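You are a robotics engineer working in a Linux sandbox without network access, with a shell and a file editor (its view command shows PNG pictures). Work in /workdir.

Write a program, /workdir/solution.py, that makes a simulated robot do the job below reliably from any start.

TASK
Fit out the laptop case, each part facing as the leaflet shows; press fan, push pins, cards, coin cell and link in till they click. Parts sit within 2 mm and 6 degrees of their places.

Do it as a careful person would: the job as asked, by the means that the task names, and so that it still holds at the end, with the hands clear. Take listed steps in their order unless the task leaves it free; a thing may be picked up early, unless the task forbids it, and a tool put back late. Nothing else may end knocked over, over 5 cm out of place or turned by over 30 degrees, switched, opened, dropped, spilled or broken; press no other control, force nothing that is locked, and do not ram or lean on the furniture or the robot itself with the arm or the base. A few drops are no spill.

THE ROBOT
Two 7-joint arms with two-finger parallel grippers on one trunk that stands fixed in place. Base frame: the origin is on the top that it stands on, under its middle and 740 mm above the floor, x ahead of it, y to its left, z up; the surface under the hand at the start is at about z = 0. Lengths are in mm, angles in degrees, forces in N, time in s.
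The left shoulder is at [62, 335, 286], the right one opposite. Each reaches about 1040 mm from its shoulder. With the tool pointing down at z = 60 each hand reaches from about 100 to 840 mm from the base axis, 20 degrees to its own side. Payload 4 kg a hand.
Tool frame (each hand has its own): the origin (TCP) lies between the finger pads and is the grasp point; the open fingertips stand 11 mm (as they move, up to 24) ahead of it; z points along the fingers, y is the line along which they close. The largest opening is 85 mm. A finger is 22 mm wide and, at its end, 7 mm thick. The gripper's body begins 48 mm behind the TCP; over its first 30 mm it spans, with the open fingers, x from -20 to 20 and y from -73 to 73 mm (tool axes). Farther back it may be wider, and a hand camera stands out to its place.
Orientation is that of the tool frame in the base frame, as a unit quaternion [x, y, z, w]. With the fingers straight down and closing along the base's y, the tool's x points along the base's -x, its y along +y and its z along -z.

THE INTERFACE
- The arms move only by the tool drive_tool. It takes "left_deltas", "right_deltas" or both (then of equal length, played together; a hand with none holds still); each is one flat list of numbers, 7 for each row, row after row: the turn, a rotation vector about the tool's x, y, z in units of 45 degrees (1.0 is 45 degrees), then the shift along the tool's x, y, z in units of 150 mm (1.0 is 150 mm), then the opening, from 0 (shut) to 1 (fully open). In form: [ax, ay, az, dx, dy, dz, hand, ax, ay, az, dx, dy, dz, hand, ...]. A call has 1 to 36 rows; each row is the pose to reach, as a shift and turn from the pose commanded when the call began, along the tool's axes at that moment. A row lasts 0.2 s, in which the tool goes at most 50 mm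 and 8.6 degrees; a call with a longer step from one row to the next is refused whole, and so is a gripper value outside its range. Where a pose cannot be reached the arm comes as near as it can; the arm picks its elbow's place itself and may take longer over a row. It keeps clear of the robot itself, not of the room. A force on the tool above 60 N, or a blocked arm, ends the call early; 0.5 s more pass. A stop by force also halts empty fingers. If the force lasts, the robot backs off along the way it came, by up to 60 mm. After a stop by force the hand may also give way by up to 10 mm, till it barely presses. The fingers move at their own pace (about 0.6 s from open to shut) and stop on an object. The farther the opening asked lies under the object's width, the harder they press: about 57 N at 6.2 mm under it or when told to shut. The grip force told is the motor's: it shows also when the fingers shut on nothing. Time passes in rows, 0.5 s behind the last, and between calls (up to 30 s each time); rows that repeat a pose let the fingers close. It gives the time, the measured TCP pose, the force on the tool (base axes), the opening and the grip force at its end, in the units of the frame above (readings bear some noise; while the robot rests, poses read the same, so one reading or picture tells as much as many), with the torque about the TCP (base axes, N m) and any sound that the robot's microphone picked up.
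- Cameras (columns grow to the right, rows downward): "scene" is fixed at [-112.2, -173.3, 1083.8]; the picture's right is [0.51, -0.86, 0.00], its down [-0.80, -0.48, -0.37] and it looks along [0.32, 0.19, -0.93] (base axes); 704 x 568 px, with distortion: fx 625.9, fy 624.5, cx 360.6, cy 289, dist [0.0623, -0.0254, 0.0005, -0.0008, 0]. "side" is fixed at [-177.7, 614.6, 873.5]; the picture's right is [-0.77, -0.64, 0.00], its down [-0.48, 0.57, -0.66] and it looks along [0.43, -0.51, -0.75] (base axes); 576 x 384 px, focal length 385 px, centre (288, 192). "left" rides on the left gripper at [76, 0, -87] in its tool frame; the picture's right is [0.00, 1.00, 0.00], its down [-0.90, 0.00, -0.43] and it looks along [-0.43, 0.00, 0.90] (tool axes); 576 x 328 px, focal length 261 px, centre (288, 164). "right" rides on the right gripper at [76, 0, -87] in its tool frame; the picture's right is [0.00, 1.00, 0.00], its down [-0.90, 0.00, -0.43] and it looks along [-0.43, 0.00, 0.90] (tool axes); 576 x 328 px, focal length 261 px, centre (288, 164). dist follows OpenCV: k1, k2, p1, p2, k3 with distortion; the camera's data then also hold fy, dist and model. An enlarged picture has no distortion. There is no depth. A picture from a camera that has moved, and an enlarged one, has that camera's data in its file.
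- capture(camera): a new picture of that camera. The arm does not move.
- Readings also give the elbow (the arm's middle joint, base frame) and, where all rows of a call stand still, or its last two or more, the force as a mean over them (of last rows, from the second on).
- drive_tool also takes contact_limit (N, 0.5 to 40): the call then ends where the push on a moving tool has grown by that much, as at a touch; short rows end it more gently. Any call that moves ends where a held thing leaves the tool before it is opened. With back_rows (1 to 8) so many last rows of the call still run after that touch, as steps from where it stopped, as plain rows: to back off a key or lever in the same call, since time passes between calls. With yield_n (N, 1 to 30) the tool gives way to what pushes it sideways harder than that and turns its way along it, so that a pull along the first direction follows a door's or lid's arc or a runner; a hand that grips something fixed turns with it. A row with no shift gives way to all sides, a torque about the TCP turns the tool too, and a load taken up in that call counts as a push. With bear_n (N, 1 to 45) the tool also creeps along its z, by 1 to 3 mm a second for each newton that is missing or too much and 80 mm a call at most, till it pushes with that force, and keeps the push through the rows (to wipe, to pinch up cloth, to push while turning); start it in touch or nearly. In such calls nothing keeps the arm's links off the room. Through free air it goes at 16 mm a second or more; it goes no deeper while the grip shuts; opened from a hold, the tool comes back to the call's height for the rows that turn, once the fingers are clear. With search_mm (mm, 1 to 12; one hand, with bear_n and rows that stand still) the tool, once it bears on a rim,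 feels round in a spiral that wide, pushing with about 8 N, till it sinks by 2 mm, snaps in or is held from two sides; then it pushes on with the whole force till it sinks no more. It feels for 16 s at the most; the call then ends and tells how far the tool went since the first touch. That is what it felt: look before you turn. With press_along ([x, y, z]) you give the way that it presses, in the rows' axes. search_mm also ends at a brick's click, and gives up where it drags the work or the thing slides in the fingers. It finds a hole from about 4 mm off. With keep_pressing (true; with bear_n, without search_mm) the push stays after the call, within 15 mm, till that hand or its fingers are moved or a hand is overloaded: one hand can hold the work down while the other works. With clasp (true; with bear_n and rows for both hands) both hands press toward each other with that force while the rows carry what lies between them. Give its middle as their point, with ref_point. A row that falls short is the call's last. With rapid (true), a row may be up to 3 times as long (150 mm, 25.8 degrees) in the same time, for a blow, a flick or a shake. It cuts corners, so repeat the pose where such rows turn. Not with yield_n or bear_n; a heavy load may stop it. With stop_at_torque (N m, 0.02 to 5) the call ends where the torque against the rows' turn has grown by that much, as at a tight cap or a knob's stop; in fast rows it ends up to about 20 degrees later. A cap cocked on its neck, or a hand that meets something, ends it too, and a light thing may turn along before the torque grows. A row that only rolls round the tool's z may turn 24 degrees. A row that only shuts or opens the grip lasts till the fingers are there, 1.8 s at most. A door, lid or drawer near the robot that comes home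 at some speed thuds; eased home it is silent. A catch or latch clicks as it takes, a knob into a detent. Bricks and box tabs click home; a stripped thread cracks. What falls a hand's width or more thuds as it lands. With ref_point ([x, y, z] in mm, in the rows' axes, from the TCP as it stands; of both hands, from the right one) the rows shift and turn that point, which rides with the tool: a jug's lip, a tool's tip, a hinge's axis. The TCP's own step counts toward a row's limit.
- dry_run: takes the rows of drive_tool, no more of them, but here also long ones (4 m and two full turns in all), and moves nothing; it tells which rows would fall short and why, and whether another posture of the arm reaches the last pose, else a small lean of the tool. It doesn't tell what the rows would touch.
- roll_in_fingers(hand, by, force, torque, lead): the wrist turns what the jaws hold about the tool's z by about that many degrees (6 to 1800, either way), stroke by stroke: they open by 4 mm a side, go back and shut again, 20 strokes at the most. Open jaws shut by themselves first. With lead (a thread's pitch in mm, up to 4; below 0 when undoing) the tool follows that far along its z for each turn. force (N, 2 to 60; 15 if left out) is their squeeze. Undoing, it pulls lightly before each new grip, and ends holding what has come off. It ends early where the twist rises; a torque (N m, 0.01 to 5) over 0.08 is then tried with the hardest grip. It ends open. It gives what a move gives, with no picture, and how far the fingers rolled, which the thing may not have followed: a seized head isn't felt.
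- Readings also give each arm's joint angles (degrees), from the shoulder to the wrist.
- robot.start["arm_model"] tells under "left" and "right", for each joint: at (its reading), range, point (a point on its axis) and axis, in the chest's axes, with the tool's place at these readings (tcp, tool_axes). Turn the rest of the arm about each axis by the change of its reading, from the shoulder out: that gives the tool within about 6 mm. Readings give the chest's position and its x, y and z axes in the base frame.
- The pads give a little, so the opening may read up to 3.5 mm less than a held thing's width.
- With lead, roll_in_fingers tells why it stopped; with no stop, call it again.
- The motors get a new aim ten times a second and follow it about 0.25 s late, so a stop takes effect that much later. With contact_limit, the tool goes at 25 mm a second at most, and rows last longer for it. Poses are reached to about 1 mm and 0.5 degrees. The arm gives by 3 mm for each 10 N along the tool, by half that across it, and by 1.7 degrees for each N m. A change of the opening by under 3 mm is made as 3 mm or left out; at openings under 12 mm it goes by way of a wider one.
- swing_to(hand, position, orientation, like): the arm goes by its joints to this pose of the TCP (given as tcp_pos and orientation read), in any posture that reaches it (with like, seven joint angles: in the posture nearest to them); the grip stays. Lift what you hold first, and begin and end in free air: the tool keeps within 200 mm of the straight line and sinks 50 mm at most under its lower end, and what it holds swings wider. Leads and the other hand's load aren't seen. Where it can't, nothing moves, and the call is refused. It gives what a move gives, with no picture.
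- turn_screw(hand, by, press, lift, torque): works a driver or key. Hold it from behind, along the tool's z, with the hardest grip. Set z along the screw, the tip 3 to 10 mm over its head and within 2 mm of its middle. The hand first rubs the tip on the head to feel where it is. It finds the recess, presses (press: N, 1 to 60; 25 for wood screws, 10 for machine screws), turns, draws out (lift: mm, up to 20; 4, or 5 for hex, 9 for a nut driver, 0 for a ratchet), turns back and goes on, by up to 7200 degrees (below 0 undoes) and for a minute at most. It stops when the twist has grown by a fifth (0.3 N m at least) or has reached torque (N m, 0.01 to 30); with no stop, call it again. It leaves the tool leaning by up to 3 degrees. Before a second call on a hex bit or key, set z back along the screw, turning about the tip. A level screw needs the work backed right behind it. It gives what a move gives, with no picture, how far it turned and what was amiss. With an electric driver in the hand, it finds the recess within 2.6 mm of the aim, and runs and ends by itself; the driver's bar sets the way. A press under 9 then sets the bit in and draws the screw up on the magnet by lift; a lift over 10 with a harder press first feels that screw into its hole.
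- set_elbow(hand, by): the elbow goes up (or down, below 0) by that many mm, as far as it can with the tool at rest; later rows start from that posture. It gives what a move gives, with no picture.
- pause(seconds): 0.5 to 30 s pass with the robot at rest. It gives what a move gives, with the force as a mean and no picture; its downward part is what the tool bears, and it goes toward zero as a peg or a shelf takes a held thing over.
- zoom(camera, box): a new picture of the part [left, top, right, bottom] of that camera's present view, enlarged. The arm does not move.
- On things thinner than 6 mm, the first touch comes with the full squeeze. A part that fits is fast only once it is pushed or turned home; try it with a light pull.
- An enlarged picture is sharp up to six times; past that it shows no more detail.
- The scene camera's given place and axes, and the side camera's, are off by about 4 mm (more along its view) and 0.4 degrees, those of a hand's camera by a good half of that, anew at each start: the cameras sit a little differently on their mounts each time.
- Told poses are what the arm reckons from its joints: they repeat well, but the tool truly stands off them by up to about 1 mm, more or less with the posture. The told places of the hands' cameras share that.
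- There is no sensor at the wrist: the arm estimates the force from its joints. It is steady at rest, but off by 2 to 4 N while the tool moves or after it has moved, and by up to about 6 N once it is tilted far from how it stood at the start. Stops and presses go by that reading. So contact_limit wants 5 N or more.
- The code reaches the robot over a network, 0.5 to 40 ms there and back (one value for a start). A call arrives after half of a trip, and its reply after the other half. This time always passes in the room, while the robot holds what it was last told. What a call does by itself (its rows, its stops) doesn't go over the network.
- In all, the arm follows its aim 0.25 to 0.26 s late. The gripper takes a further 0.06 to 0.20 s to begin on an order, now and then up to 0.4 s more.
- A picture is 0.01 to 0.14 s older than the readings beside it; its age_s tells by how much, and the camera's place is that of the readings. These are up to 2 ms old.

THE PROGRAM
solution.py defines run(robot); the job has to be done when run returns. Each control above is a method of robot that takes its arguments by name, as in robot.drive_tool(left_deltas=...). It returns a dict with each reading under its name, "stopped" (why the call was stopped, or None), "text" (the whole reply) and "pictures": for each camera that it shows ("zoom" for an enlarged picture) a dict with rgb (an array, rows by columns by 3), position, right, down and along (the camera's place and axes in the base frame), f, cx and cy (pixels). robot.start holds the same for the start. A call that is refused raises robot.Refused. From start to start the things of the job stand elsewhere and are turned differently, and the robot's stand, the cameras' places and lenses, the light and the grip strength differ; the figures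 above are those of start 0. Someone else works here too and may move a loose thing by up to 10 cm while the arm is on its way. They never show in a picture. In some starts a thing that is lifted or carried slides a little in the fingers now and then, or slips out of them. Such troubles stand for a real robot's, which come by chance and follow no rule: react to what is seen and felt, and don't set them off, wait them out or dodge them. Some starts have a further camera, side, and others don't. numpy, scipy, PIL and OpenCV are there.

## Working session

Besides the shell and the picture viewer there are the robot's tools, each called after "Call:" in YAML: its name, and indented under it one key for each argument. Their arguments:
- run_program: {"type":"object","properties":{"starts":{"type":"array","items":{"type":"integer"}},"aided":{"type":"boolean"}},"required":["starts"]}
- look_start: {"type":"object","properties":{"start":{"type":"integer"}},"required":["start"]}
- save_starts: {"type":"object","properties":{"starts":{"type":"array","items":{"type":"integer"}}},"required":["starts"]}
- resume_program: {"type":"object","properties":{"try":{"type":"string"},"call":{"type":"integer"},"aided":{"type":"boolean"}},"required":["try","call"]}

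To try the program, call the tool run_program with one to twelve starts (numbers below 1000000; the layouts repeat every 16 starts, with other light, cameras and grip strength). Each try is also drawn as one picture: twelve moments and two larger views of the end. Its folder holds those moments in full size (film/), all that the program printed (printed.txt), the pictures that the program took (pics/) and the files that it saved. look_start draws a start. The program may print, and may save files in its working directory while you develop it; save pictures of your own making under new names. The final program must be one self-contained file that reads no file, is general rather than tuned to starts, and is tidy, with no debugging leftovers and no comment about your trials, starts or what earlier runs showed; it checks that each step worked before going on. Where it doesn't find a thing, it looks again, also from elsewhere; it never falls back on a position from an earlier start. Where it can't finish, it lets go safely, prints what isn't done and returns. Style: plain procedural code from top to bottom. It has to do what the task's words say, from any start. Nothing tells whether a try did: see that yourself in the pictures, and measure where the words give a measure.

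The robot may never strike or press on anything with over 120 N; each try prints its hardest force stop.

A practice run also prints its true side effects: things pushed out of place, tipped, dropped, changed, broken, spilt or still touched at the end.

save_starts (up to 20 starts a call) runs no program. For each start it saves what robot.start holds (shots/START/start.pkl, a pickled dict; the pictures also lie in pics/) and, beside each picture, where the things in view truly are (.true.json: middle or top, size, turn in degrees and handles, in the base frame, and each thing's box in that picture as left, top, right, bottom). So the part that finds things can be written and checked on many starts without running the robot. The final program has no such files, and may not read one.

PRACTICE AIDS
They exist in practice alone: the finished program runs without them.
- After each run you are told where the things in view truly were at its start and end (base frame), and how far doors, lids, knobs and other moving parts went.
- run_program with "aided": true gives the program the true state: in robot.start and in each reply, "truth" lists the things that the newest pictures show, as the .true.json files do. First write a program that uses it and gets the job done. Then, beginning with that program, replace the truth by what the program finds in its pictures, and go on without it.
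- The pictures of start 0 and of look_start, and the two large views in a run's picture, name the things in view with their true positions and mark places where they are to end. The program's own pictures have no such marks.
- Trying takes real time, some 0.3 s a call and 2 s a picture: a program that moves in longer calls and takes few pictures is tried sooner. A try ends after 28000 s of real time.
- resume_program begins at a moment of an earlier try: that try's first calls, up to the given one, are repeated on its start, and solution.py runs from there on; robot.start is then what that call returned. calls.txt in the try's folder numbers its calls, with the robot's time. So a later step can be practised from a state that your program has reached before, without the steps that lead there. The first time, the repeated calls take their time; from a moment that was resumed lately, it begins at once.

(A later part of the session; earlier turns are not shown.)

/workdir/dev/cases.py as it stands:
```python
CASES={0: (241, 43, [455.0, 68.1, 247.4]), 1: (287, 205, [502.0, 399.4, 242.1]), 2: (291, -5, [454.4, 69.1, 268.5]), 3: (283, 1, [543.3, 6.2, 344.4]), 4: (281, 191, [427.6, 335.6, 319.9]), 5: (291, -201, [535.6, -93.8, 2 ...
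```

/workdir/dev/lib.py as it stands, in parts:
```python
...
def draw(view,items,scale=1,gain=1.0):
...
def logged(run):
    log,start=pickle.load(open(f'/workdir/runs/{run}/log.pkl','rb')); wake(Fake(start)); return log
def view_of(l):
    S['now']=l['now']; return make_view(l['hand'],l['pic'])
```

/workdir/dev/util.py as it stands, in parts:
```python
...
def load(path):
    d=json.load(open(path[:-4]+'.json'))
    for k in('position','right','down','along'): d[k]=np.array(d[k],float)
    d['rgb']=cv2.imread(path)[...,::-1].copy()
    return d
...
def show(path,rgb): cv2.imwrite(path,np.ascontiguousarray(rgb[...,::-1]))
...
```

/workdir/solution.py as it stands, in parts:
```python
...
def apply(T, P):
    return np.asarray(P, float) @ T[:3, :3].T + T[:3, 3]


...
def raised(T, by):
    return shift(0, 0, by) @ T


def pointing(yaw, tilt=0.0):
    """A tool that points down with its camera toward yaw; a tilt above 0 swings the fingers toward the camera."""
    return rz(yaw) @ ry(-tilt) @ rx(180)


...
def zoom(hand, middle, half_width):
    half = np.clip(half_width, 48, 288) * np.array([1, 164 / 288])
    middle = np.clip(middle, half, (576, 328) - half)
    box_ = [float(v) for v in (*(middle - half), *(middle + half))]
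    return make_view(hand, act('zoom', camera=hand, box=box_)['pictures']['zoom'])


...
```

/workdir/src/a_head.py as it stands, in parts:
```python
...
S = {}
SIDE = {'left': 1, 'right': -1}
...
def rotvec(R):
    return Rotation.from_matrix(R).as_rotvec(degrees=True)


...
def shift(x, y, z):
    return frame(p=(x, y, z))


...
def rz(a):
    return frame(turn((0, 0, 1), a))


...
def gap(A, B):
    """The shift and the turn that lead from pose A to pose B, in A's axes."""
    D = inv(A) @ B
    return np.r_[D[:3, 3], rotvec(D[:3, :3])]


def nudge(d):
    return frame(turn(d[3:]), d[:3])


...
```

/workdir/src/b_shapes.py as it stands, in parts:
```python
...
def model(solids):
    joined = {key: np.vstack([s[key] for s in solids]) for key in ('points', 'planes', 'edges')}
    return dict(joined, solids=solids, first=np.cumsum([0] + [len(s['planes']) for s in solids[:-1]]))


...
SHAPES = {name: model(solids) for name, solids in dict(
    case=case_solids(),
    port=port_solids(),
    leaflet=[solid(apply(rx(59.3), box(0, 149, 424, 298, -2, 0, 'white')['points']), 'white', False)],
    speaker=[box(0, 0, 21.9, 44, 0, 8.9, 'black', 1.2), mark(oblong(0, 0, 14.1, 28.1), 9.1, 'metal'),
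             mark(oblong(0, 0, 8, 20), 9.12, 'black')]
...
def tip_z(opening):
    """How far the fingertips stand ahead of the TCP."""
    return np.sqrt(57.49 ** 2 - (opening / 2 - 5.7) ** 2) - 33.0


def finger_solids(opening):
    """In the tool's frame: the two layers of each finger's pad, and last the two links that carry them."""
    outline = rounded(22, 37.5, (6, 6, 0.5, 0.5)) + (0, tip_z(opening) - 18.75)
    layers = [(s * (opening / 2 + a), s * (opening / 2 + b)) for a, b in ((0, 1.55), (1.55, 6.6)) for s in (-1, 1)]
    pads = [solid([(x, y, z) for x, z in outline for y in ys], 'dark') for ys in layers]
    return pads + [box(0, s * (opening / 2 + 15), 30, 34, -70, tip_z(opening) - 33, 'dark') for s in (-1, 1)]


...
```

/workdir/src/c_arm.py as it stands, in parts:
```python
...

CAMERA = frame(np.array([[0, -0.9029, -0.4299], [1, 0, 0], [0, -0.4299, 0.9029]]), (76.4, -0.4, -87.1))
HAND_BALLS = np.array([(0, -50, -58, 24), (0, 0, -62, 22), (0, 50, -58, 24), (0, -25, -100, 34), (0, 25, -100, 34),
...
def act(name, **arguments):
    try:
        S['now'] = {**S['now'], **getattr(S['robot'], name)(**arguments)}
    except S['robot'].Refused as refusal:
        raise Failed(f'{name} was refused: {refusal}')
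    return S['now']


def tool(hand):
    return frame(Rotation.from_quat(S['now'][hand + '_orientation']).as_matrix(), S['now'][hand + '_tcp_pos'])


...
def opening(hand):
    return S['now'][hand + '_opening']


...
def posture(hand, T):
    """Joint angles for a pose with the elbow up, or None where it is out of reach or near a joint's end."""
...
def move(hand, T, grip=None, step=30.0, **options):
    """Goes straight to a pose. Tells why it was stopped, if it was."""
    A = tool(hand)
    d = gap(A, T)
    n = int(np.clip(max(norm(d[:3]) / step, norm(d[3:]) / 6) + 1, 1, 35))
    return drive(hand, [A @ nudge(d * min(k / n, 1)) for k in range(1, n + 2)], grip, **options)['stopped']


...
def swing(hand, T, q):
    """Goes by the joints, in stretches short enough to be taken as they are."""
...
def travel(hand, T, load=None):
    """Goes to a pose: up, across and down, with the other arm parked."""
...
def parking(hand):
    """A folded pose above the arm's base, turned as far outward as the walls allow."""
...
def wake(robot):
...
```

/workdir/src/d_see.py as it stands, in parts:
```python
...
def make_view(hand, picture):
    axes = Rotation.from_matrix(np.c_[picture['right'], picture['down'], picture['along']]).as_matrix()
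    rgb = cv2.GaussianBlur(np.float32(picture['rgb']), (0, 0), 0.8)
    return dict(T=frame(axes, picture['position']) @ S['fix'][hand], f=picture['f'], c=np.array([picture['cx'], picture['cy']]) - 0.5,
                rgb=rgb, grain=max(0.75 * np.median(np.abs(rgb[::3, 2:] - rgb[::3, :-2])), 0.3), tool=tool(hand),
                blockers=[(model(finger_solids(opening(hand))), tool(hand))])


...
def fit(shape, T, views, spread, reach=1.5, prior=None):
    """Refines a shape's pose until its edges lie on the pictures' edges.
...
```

View /workdir/pics/o.png

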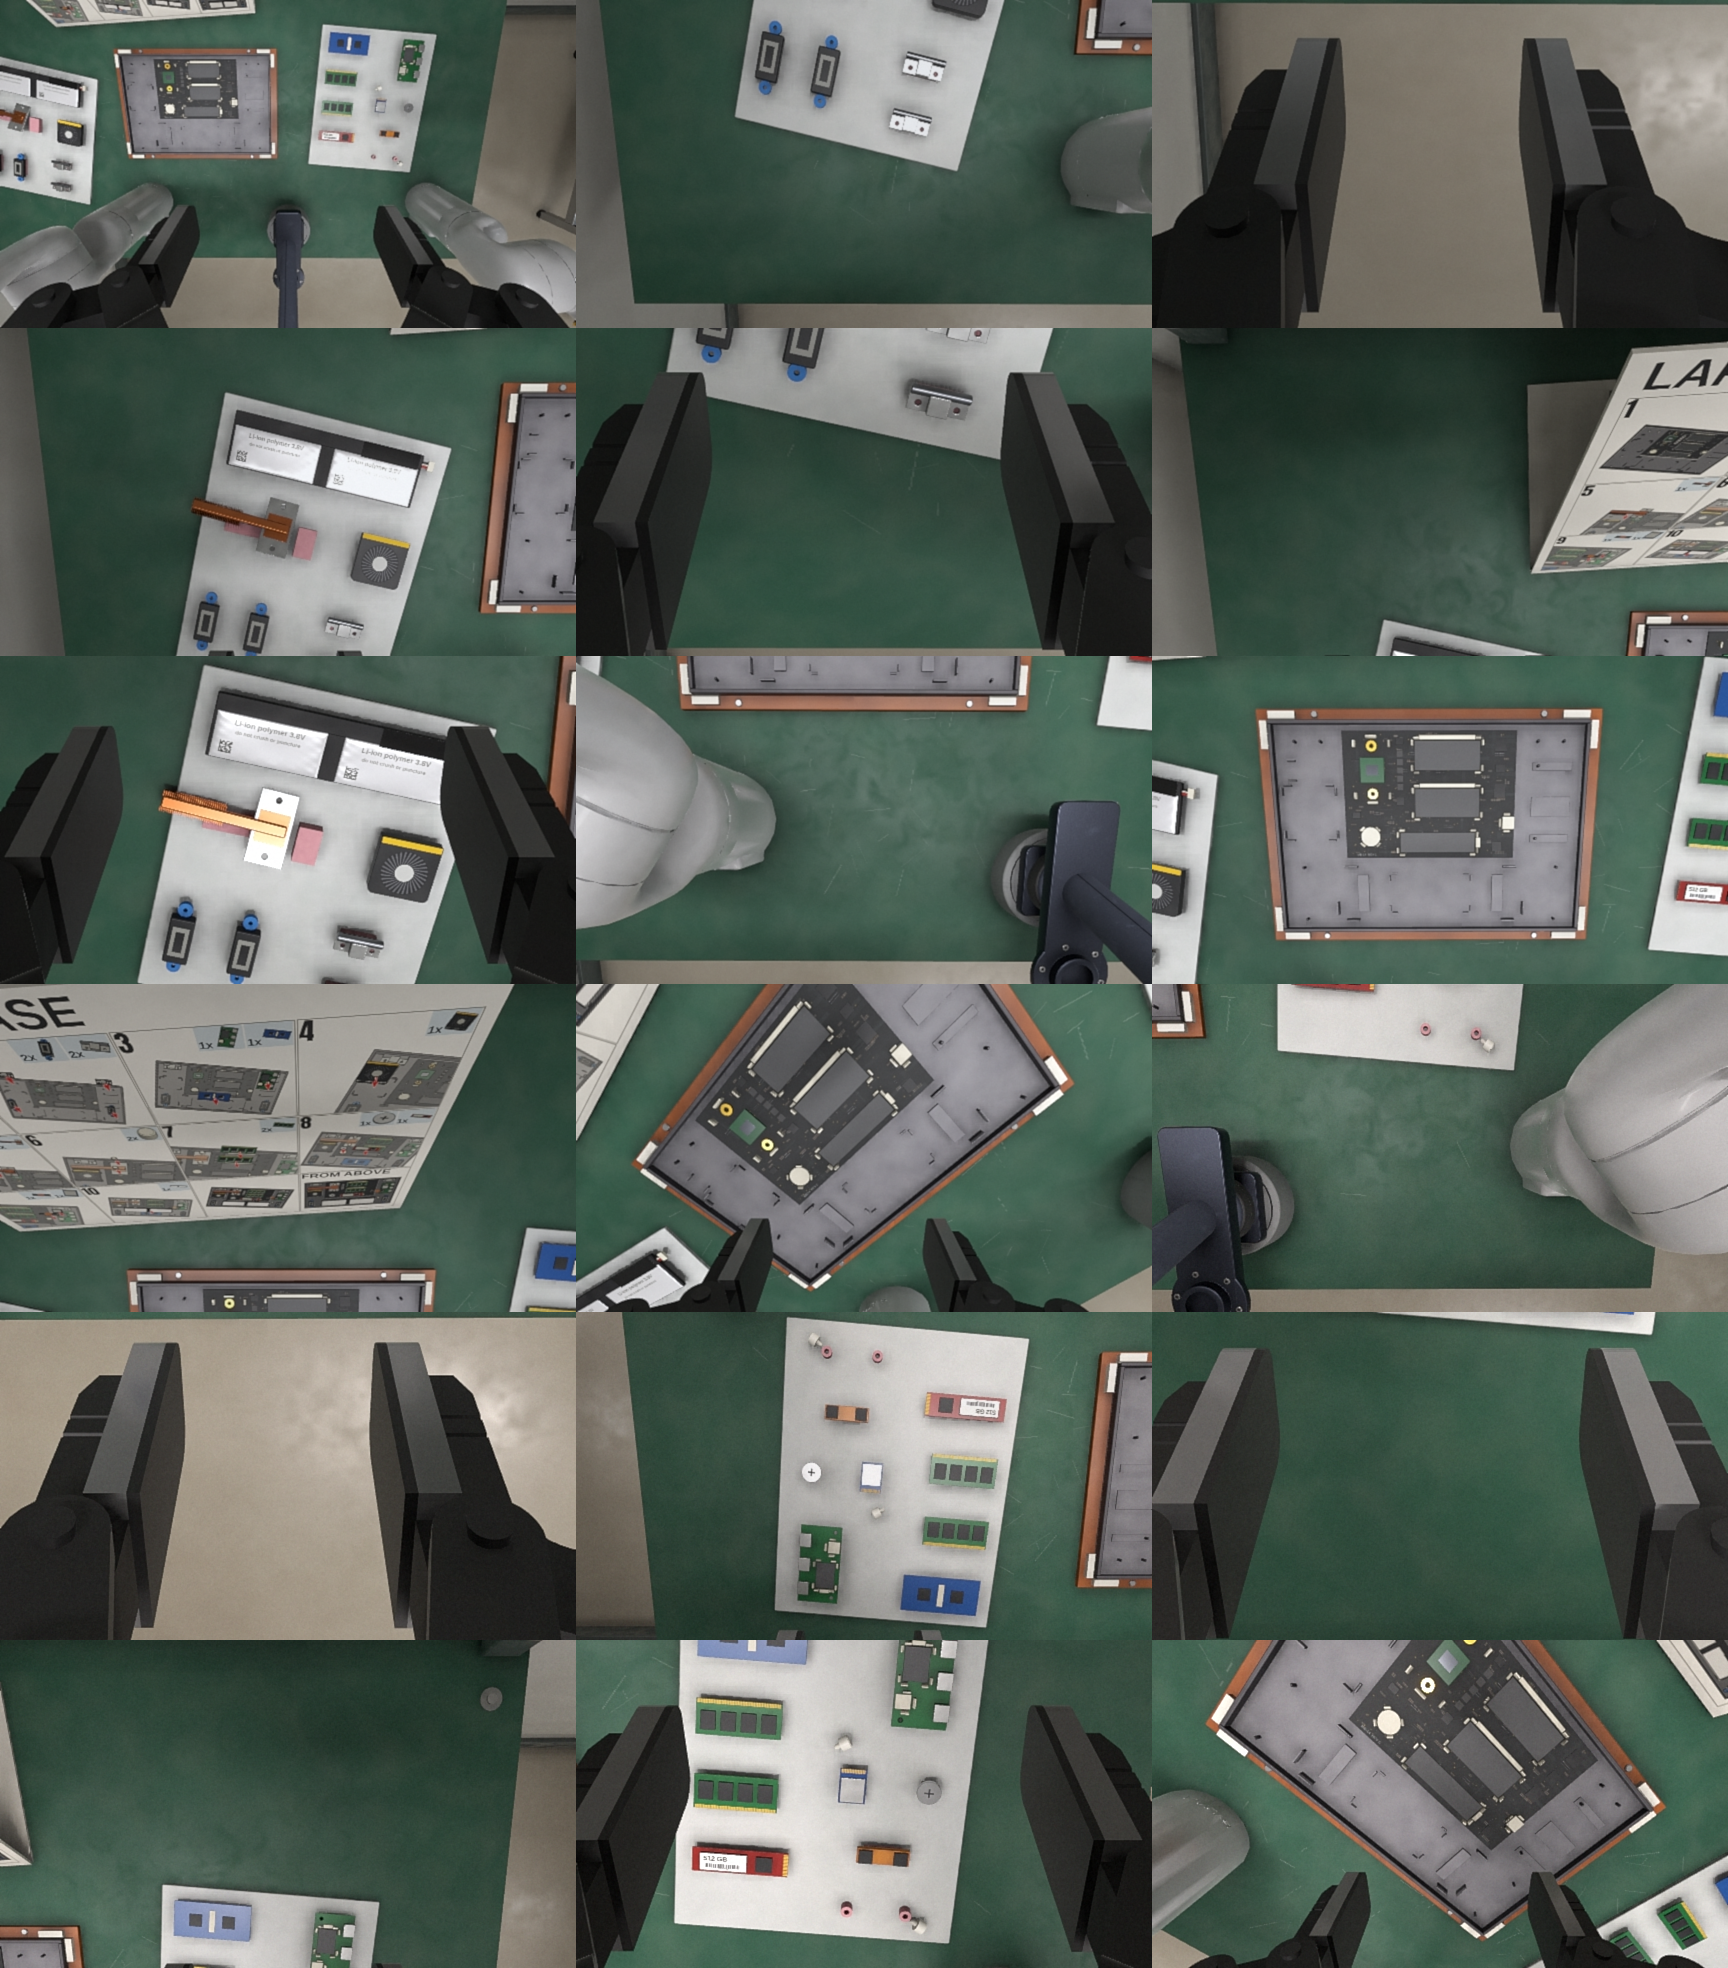

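```bash
cd /workdir; cat > dev/cal.py <<'E'
import sys,os; sys.path.insert(0,'/workdir/dev')
exec(open('/workdir/dev/lib.py').read())
def pads(o):
    m=model(finger_solids(o)[:4]); e=m['edges']
    keep=np.maximum(e[:,2],e[:,5])>tip_z(o)-30
    return dict(m,edges=e[keep])
for run in sys.argv[1:]:
    L=logged(run); k=int(run.split('start')[1])
    for h in SIDE:
        ds=[]
        for l in L:
            if l['hand']==h and l['tag']=='fingers':
                v=view_of(l); v['blockers']=[]; o=opening(h)
                T=v['T']@inv(CAMERA)
                best=max((fit(pads(o),T@shift(*d),[v],(3,3,4,.3,.3,.4),2.5,T) for d in [(0,0,0),(2,0,-3),(-2,0,3)]),key=lambda r:r[1][0])
                d=gap(T@shift(0,0,12),best[0]@shift(0,0,12)); ds.append(d)
                print(run,h,o,d,best[1],gap(tool(h),T))
        for l in L:
            if l['hand']==h and l['tag']=='case':
                S['fix'][h]=inv(CAMERA)@shift(0,0,12)@inv(nudge(np.median(ds,0)))@shift(0,0,-12)@CAMERA
                v=view_of(l); T=shift(*CASES[k%16][:2],0)@rz(-90)
                T,s=fit(SHAPES['case'],T,[v],(10,10,3,.5,.5,2),8); T,s=fit(SHAPES['case'],T,[v],(10,10,3,.5,.5,2),1.5)
                print('   case',T[:3,3],rotvec((T@rz(90))[:3,:3]),s)
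E
python3 dev/cal.py 010_start4 010_start0 010_start10 010_start2 010_start3
```

```text
010_start4 left 30.0 [-2.4  -1.17  4.86 -0.05  0.17 -0.03] [1.] [-0.5   0.45  0.42 -0.11 -0.05 -0.13]
010_start4 left 50.0 [-2.36 -1.16  4.79 -0.08  0.24  0.  ] [0.97] [-0.77  0.3   0.51 -0.08 -0.02  0.01]
010_start4 left 64.8 [-2.13 -1.17  4.16 -0.08  0.22 -0.09] [0.99] [-0.33  0.19  0.27 -0.05 -0.03 -0.04]
   case [284.06 199.73   0.4 ] [-0.16 -0.85  0.03] [0.77]
010_start4 right 30.7 [ 1.4  -1.68  0.87 -0.22  0.05 -0.18] [1.] [ 0.14  0.26  0.15 -0.09  0.04  0.03]
010_start4 right 49.6 [ 1.48 -1.68  0.67 -0.24  0.03 -0.18] [0.89] [-1.3   0.45 -0.26  0.08 -0.07  0.05]
010_start4 right 65.5 [ 1.54 -1.69  0.2  -0.2   0.04 -0.12] [0.97] [-0.15  0.1  -0.13 -0.04  0.02  0.06]
   case [284.28 198.41  -0.53] [-0.34 -0.72  0.1 ] [0.76]
010_start0 left 29.6 [ 1.13 -2.32  1.99 -0.1   0.18 -0.02] [1.] [-0.36 -0.16  0.66  0.01 -0.05 -0.03]
010_start0 left 49.6 [ 0.91 -2.35  2.28 -0.08  0.17 -0.06] [0.99] [-0.22  0.23  0.55  0.03 -0.1   0.01]
010_start0 left 65.5 [ 0.95 -2.36  2.01 -0.1   0.17 -0.14] [0.98] [-0.54  0.29  0.51 -0.02 -0.06  0.04]
   case [238.53  51.04  -2.03] [-1.11 -0.89 -0.42] [0.4]
010_start0 right 30.7 [ 3.26  1.98 -1.45 -0.01  0.38 -0.08] [0.99] [-1.35  0.48 -0.06 -0.04  0.05  0.  ]
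010_start0 right 49.6 [ 3.28  1.98 -1.69 -0.01  0.33 -0.06] [0.92] [ 0.1   0.1  -0.19 -0.04 -0.07 -0.08]
010_start0 right 65.5 [ 3.37  1.99 -1.94  0.    0.36  0.02] [0.96] [-0.43  0.13 -0.16  0.06 -0.02  0.03]
   case [234.59  48.12  -4.55] [-1.37 -0.83  0.1 ] [0.56]
010_start10 left 30.0 [ 1.46 -2.16  0.12  0.05  0.05 -0.3 ] [0.91] [-1.08  1.02  0.14 -0.13 -0.01 -0.04]
010_start10 left 50.0 [ 1.45 -2.16 -0.03  0.05  0.01 -0.28] [0.91] [-1.06  1.04  0.49 -0.05  0.04 -0.04]
010_start10 left 64.8 [ 1.71 -2.16 -0.41  0.03  0.04 -0.32] [0.99] [-1.03  1.16  0.3  -0.08 -0.08  0.03]
   case [232.99 199.34  -0.54] [-0.14 -0.77  0.06] [0.8]
010_start10 right 30.4 [ 1.45  0.94 -0.71  0.06  0.24 -0.07] [0.95] [-1.13  1.42 -0.3  -0.18 -0.04 -0.09]
010_start10 right 50.4 [ 1.37  0.95 -0.63  0.04  0.22 -0.09] [0.99] [-0.4  -0.35  0.19  0.02 -0.14  0.03]
010_start10 right 65.2 [ 1.6   0.94 -1.16  0.1   0.25 -0.03] [0.99] [-1.32  0.99 -0.45 -0.13 -0.05 -0.04]
   case [233.64 198.38   0.33] [-0.05 -0.78 -0.08] [0.81]
010_start2 left 30.5 [ 0.23  0.68  5.29 -0.15  0.05  0.06] [0.99] [-1.03  0.07  0.22  0.12 -0.02  0.08]
010_start2 left 50.5 [ 0.11  0.7   5.28 -0.18  0.01  0.09] [0.93] [-1.09  0.06  0.17  0.09 -0.06  0.03]
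010_start2 left 65.6 [-0.02  0.68  5.57 -0.17  0.01  0.03] [1.] [-0.82 -0.17  0.33  0.1  -0.07  0.04]
   case [287.79   0.9   -4.61] [-0.7 -1.7  0.4] [0.36]
010_start2 right 30.0 [-1.5  -1.29  1.59  0.03 -0.1   0.01] [0.94] [-0.98 -0.38 -0.31  0.08 -0.06 -0.06]
010_start2 right 50.0 [-1.5  -1.29  1.41  0.02 -0.15  0.01] [0.88] [-0.9   0.09 -0.31  0.05 -0.08  0.02]
010_start2 right 64.8 [-1.28 -1.28  0.85  0.01 -0.14  0.05] [0.95] [-0.67 -0.3   0.04  0.11 -0.14  0.02]
   case [288.04  -1.46  -5.32] [-1.5  -1.29  0.84] [0.38]
010_start3 left 29.7 [ 0.63  2.02  1.55 -0.09  0.17  0.06] [1.] [-0.16  0.62  0.46 -0.09 -0.09 -0.06]
010_start3 left 49.9 [ 0.2   2.03  2.02 -0.1   0.09  0.09] [0.96] [-0.54  0.38  0.34 -0.05 -0.14 -0.1 ]
010_start3 left 64.9 [ 0.2   2.02  1.9  -0.11  0.1   0.01] [0.99] [-0.43  0.17  0.35 -0.16 -0.13 -0.02]
   case [283.53   0.06  -0.59] [-0.17 -0.83  0.03] [0.82]
010_start3 right 29.7 [-1.56 -1.86  4.26  0.19  0.23  0.11] [0.99] [ 0.12  0.41 -0.05 -0.15 -0.05 -0.05]
010_start3 right 49.7 [-1.61 -1.87  4.09  0.2   0.24  0.09] [0.92] [-0.19  0.72 -0.03 -0.07 -0.05 -0.13]
010_start3 right 65.5 [-1.42 -1.86  3.66  0.18  0.23  0.16] [0.97] [-0.07  0.19 -0.22 -0.06 -0.06 -0.01]
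   case [283.76  -0.88  -0.3 ] [ 0.06 -0.75 -0.09] [0.83]
```

```bash
cd /workdir; python3 - <<'E'
import sys,os; sys.path.insert(0,'/workdir/dev')
exec(open('/workdir/dev/lib.py').read())
L=logged('010_start3')
print({k:(v.tolist() if hasattr(v,'tolist') else v) for k,v in L[2]['pic'].items() if k!='rgb'}); print(L[2]['now'].get('text'))
l=[l for l in L if l['tag']=='case'][0]
S['fix']['left']=inv(CAMERA)@shift(0,0,12)@inv(nudge(np.array([.2,2.02,1.9,-.1,.1,.06])))@shift(0,0,-12)@CAMERA
v=view_of(l); T=shift(283.5,0,0)@rz(-90)
for sp in (.5,.01):
    T2,s=fit(SHAPES['case'],T,[v],(10,10,3,sp,sp,2),1.5); print(T2[:3,3],rotvec((T2@rz(90))[:3,:3]),s)
T2,s=fit(SHAPES['case'],T,[v],(10,10,3,.5,.5,2),1.5)
show('pics/o.png',draw(v,[(SHAPES['case'],T2)],3,1.3))
L=pickle.load(open('dev/case_ba.pkl','rb')); S['fix']['right']=np.eye(4)
V=[]
for l in L[::3]:
    p=dict(l['pic']); p['cx']+=.5; p['cy']+=.5; v=make_view('right',p); v['blockers']=[]; V.append(v)
T2,s=fit(SHAPES['case'],shift(234.8,50.05,0)@rz(-90),V,(10,10,3,.5,.5,2),1.5); print(T2[:3,3],rotvec((T2@rz(90))[:3,:3]),s.mean())
E
```

```text
{'position': [53.1, 400.5, 499.3], 'right': [0.0008, -1.0, -0.0002], 'down': [-0.9738, -0.0009, 0.2274], 'along': [-0.2274, 0.0001, -0.9738], 'f': 811.7, 'cx': 284.7, 'cy': -45.3, 'age_s': 0.135}
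3.11 times; it has an f, cx and cy of its own
[283.5    0.12  -0.69] [-0.08 -0.69  0.03] [0.83]
[283.44   0.18  -0.39] [ 0.   -0.    0.02] [0.77]
[234.78  50.1    0.23] [ 0.04 -0.02 -0.07] 0.8086893111467361
```

View /workdir/pics/o.png

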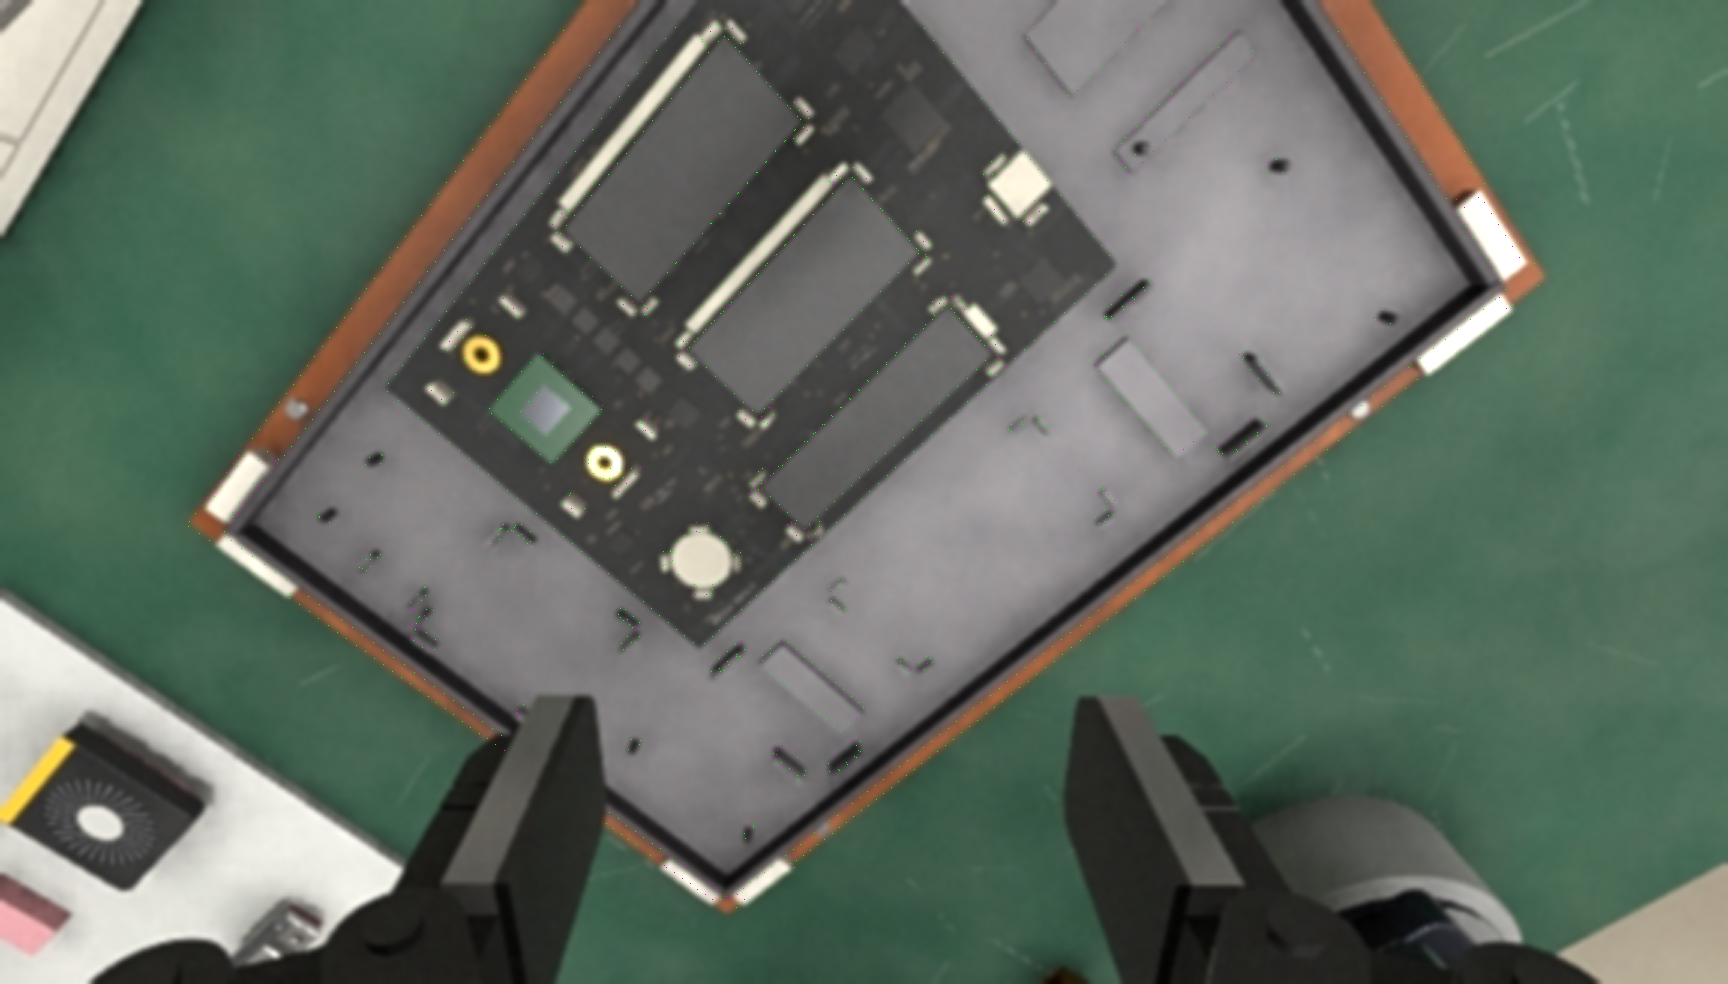

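```bash
cd /workdir; sed -i 's/(76.4, -0.4, -87.1))/(76.0, 0.0, -87.0))/' src/c_arm.py; cat > dev/t2.py <<'E'
def run(robot):
    np.set_printoptions(precision=2,suppress=True)
    wake(robot)
    for hand in SIDE:
        T=tool(hand); move(hand, raised(T, max(400-T[2,3],0)))
    for hand in sorted(SIDE, key=lambda h: -SIDE[h]*tool(h)[1,3]):
        T=parking(hand); swing(hand,T,posture(hand,T))
    h='right'
    def rep(tag,T):
        a=gap(T,tool(h)); v=zoom(h,(288,200),100); b=gap(T,v['T']@inv(CAMERA)); act('pause',seconds=1); c=gap(T,tool(h)); v=zoom(h,(288,200),100); d=gap(T,v['T']@inv(CAMERA))
        print(tag,a[:3],b,c[:3],d)
    T=shift(130,-40,70)@pointing(90)
    travel(h,T); rep('travel',T)
    move(h,T); rep('again',T)
    for d in ((0.5,0,0),(0,0.3,0),(0,0,-10),(3,0,0)):
        T=shift(*d)@T; move(h,T); rep(d,T)
    for o in (20,):
      for tilt in (0,15,-15,30,45,-45):
        T=shift(130,-60,0)@pointing(90,tilt)@shift(0,0,-tip_z(o)); 
        move(h,raised(T,14+11*np.sin(np.radians(abs(tilt)))),o)
        z0=tool(h)[2,3]
        s=move(h,raised(T,-3),step=0.8,contact_limit=5); r=S['now']
        act('pause',seconds=.6)
        print(tilt,opening(h),'tipz',apply(tool(h),(0,0,tip_z(opening(h))))[2].round(2),s,r[h+'_contact_force'],S['now'][h+'_contact_force'])
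        if tilt==0: print(r['text'])
        move(h,raised(tool(h),25))
E
cat src/*.py dev/t2.py > solution.py
```

```text
(no output)
```

Call:
run_program:
  starts: [3]
  aided: true

```text
start 3: the program ran to its end; ended at 84 s after 55 calls; force stops 0; side effects: none; picture: runs/011_start3/film.png
truly, at the start (base frame, mm): blue touchpad board middle [484.0, -294.0, 15.0], turned -87.0 degrees; long battery pack middle [456.0, 366.0, 16.0], turned -91.0 degrees; laptop speaker middle [261.0, 462.0, 18.0], turned -91.0 degrees; lid hinge middle [286.0, 311.0, 18.0], turned -91.0 degrees; laptop speaker middle [260.0, 406.0, 18.0], turned -91.0 degrees; lid hinge middle [232.0, 312.0, 18.0], turned -91.0 degrees; copper heat sink middle [30.0, 149.0, 6.0], turned 99.0 degrees; green port board middle [467.0, -429.0, 17.0], turned -87.0 degrees; cooling fan middle [367.0, 292.0, 18.0], turned -91.0 degrees; push pin middle [438.0, -189.0, 6.0], turned 107.0 degrees; green memory module middle [414.0, -290.0, 15.0], turned -87.0 degrees; green memory module middle [351.0, -293.0, 15.0], turned 93.0 degrees; red storage card middle [289.0, -301.0, 15.0], turned -87.0 degrees; coin cell middle [372.0, -448.0, 15.0], turned -87.0 degrees; radio card middle [369.0, -386.0, 15.0], turned -87.0 degrees; orange link connector middle [310.0, -419.0, 16.0], turned -87.0 degrees
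truly, at the end (base frame, mm): blue touchpad board middle [484.0, -294.0, 15.0], turned -87.0 degrees; long battery pack middle [456.0, 366.0, 16.0], turned -91.0 degrees; laptop speaker middle [261.0, 462.0, 18.0], turned -91.0 degrees; lid hinge middle [286.0, 311.0, 18.0], turned -91.0 degrees; laptop speaker middle [260.0, 406.0, 18.0], turned -91.0 degrees; lid hinge middle [232.0, 312.0, 18.0], turned -91.0 degrees; copper heat sink middle [30.0, 149.0, 6.0], turned 99.0 degrees; green port board middle [467.0, -429.0, 17.0], turned -87.0 degrees; cooling fan middle [367.0, 292.0, 18.0], turned -91.0 degrees; push pin middle [438.0, -189.0, 6.0], turned 107.0 degrees; push pin middle [271.0, -531.0, 6.0], turned -57.0 degrees; green memory module middle [414.0, -290.0, 15.0], turned -87.0 degrees; green memory module middle [351.0, -293.0, 15.0], turned 93.0 degrees; red storage card middle [289.0, -301.0, 15.0], turned -87.0 degrees; coin cell middle [372.0, -448.0, 15.0], turned -87.0 degrees; radio card middle [369.0, -386.0, 15.0], turned -87.0 degrees
41  0.82 -0.59  0.26 -0.14  0.06] [ 0.   0.2 -0.1] [-0.41  0.83 -0.59  0.26 -0.14  0.06]
(0.5, 0, 0) [ 0.1 -0.4  0. ] [-0.39  0.32 -0.73 -0.19 -0.32  0.05] [ 0.1 -0.4 -0.1] [-0.39  0.32 -0.73 -0.19 -0.32  0.05]
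(0, 0.3, 0) [-0.3 -0.2  0. ] [-0.68  0.33 -0.36  0.25 -0.12 -0.46] [-0.2 -0.3 -0.1] [-0.59  0.34 -0.47  0.25 -0.12 -0.46]
(0, 0, -10) [-0.4  0.4  0.9] [-1.03  1.24  0.42 -0.21 -0.28  0.06] [-0.3  0.5  0.8] [-0.78  1.26  0.37 -0.22 -0.25  0.05]
(3, 0, 0) [ 0.3  0.1 -0.4] [-0.2   0.42 -0.98  0.08  0.39  0.05] [ 0.3  0.  -0.4] [-0.1   0.35 -0.98  0.06  0.39  0.04]
0 20.5 tipz -0.31 stopped in row 20 (right hand): the force on the tool changed by as much as was asked; the commanded pose now lies on the row's line, as far along as the tool got [-1.0, 0.1, 0.1] [-0.7, 0.6, -0.3]
clock: 46.2
left_tcp_pos: [246.8, 297.6, 455.6]
left_orientation: [0.996, -0.088, 0.0, -0.002]
left_contact_force: [-0.7, 0.3, -0.1]
left_wrist_torque: [-0.05, -0.28, -0.07]
left_opening: 85.1
left_gripper_force: 0.0
left_joint angles: [9.3, -16.0, -0.4, 92.2, 0.2, 103.8, 0.5]
left_elbow: [-53.1, 353.9, 689.9]
right_tcp_pos: [130.0, -60.1, 24.0]
right_orientation: [0.705, 0.71, -0.002, -0.001]
right_contact_force: [-1.0, 0.1, 0.1]
right_wrist_torque: [0.05, 0.04, -0.08]
right_opening: 20.5
right_gripper_force: 0.0
right_joint angles: [74.3, 32.0, -0.9, 137.6, 1.8, 10.7, 13.6]
right_elbow: [125.7, -117.0, 643.0]
right joints allow a turn about the tool's z of: [260.0, -240.0]
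chest position: [-0.0, -0.1, 286.0]
chest axes: [[1.0, 0.0, 0.0], [0.0, 1.0, 0.0], [0.0, 0.0, 1.0]]
stopped in row 20 (right hand): the force on the tool changed by as much as was asked; the commanded pose now lies on the row's line, as far along as the tool got
15 20.5 tipz 1.84 stopped in row 7 (right hand): the force on the tool changed by as much as was asked; the commanded pose now lies on the row's line, as far along as the tool got [1.5, 9.4, 6.7] [-1.3, -0.1, 1.6]
-15 20.5 tipz 2.7 stopped in row 20 (right hand): the force on the tool changed by as much as was asked; the commanded pose now lies on the row's line, as far along as the tool got [-0.9, -2.0, 1.2] [-0.9, -2.0, 1.2]
30 20.5 tipz 20.25 None [1.0, -0.4, 0.1] [1.4, 0.2, 0.4]
45 20.5 tipz 44.14 None [1.6, 0.7, 0.4] [1.6, 0.7, 0.4]
-45 20.5 tipz 7.86 stopped in row 20 (right hand): the force on the tool changed by as much as was asked; the commanded pose now lies on the row's line, as far along as the tool got [-0.5, -0.7, 2.1] [-0.6, -0.8, 1.7]
```

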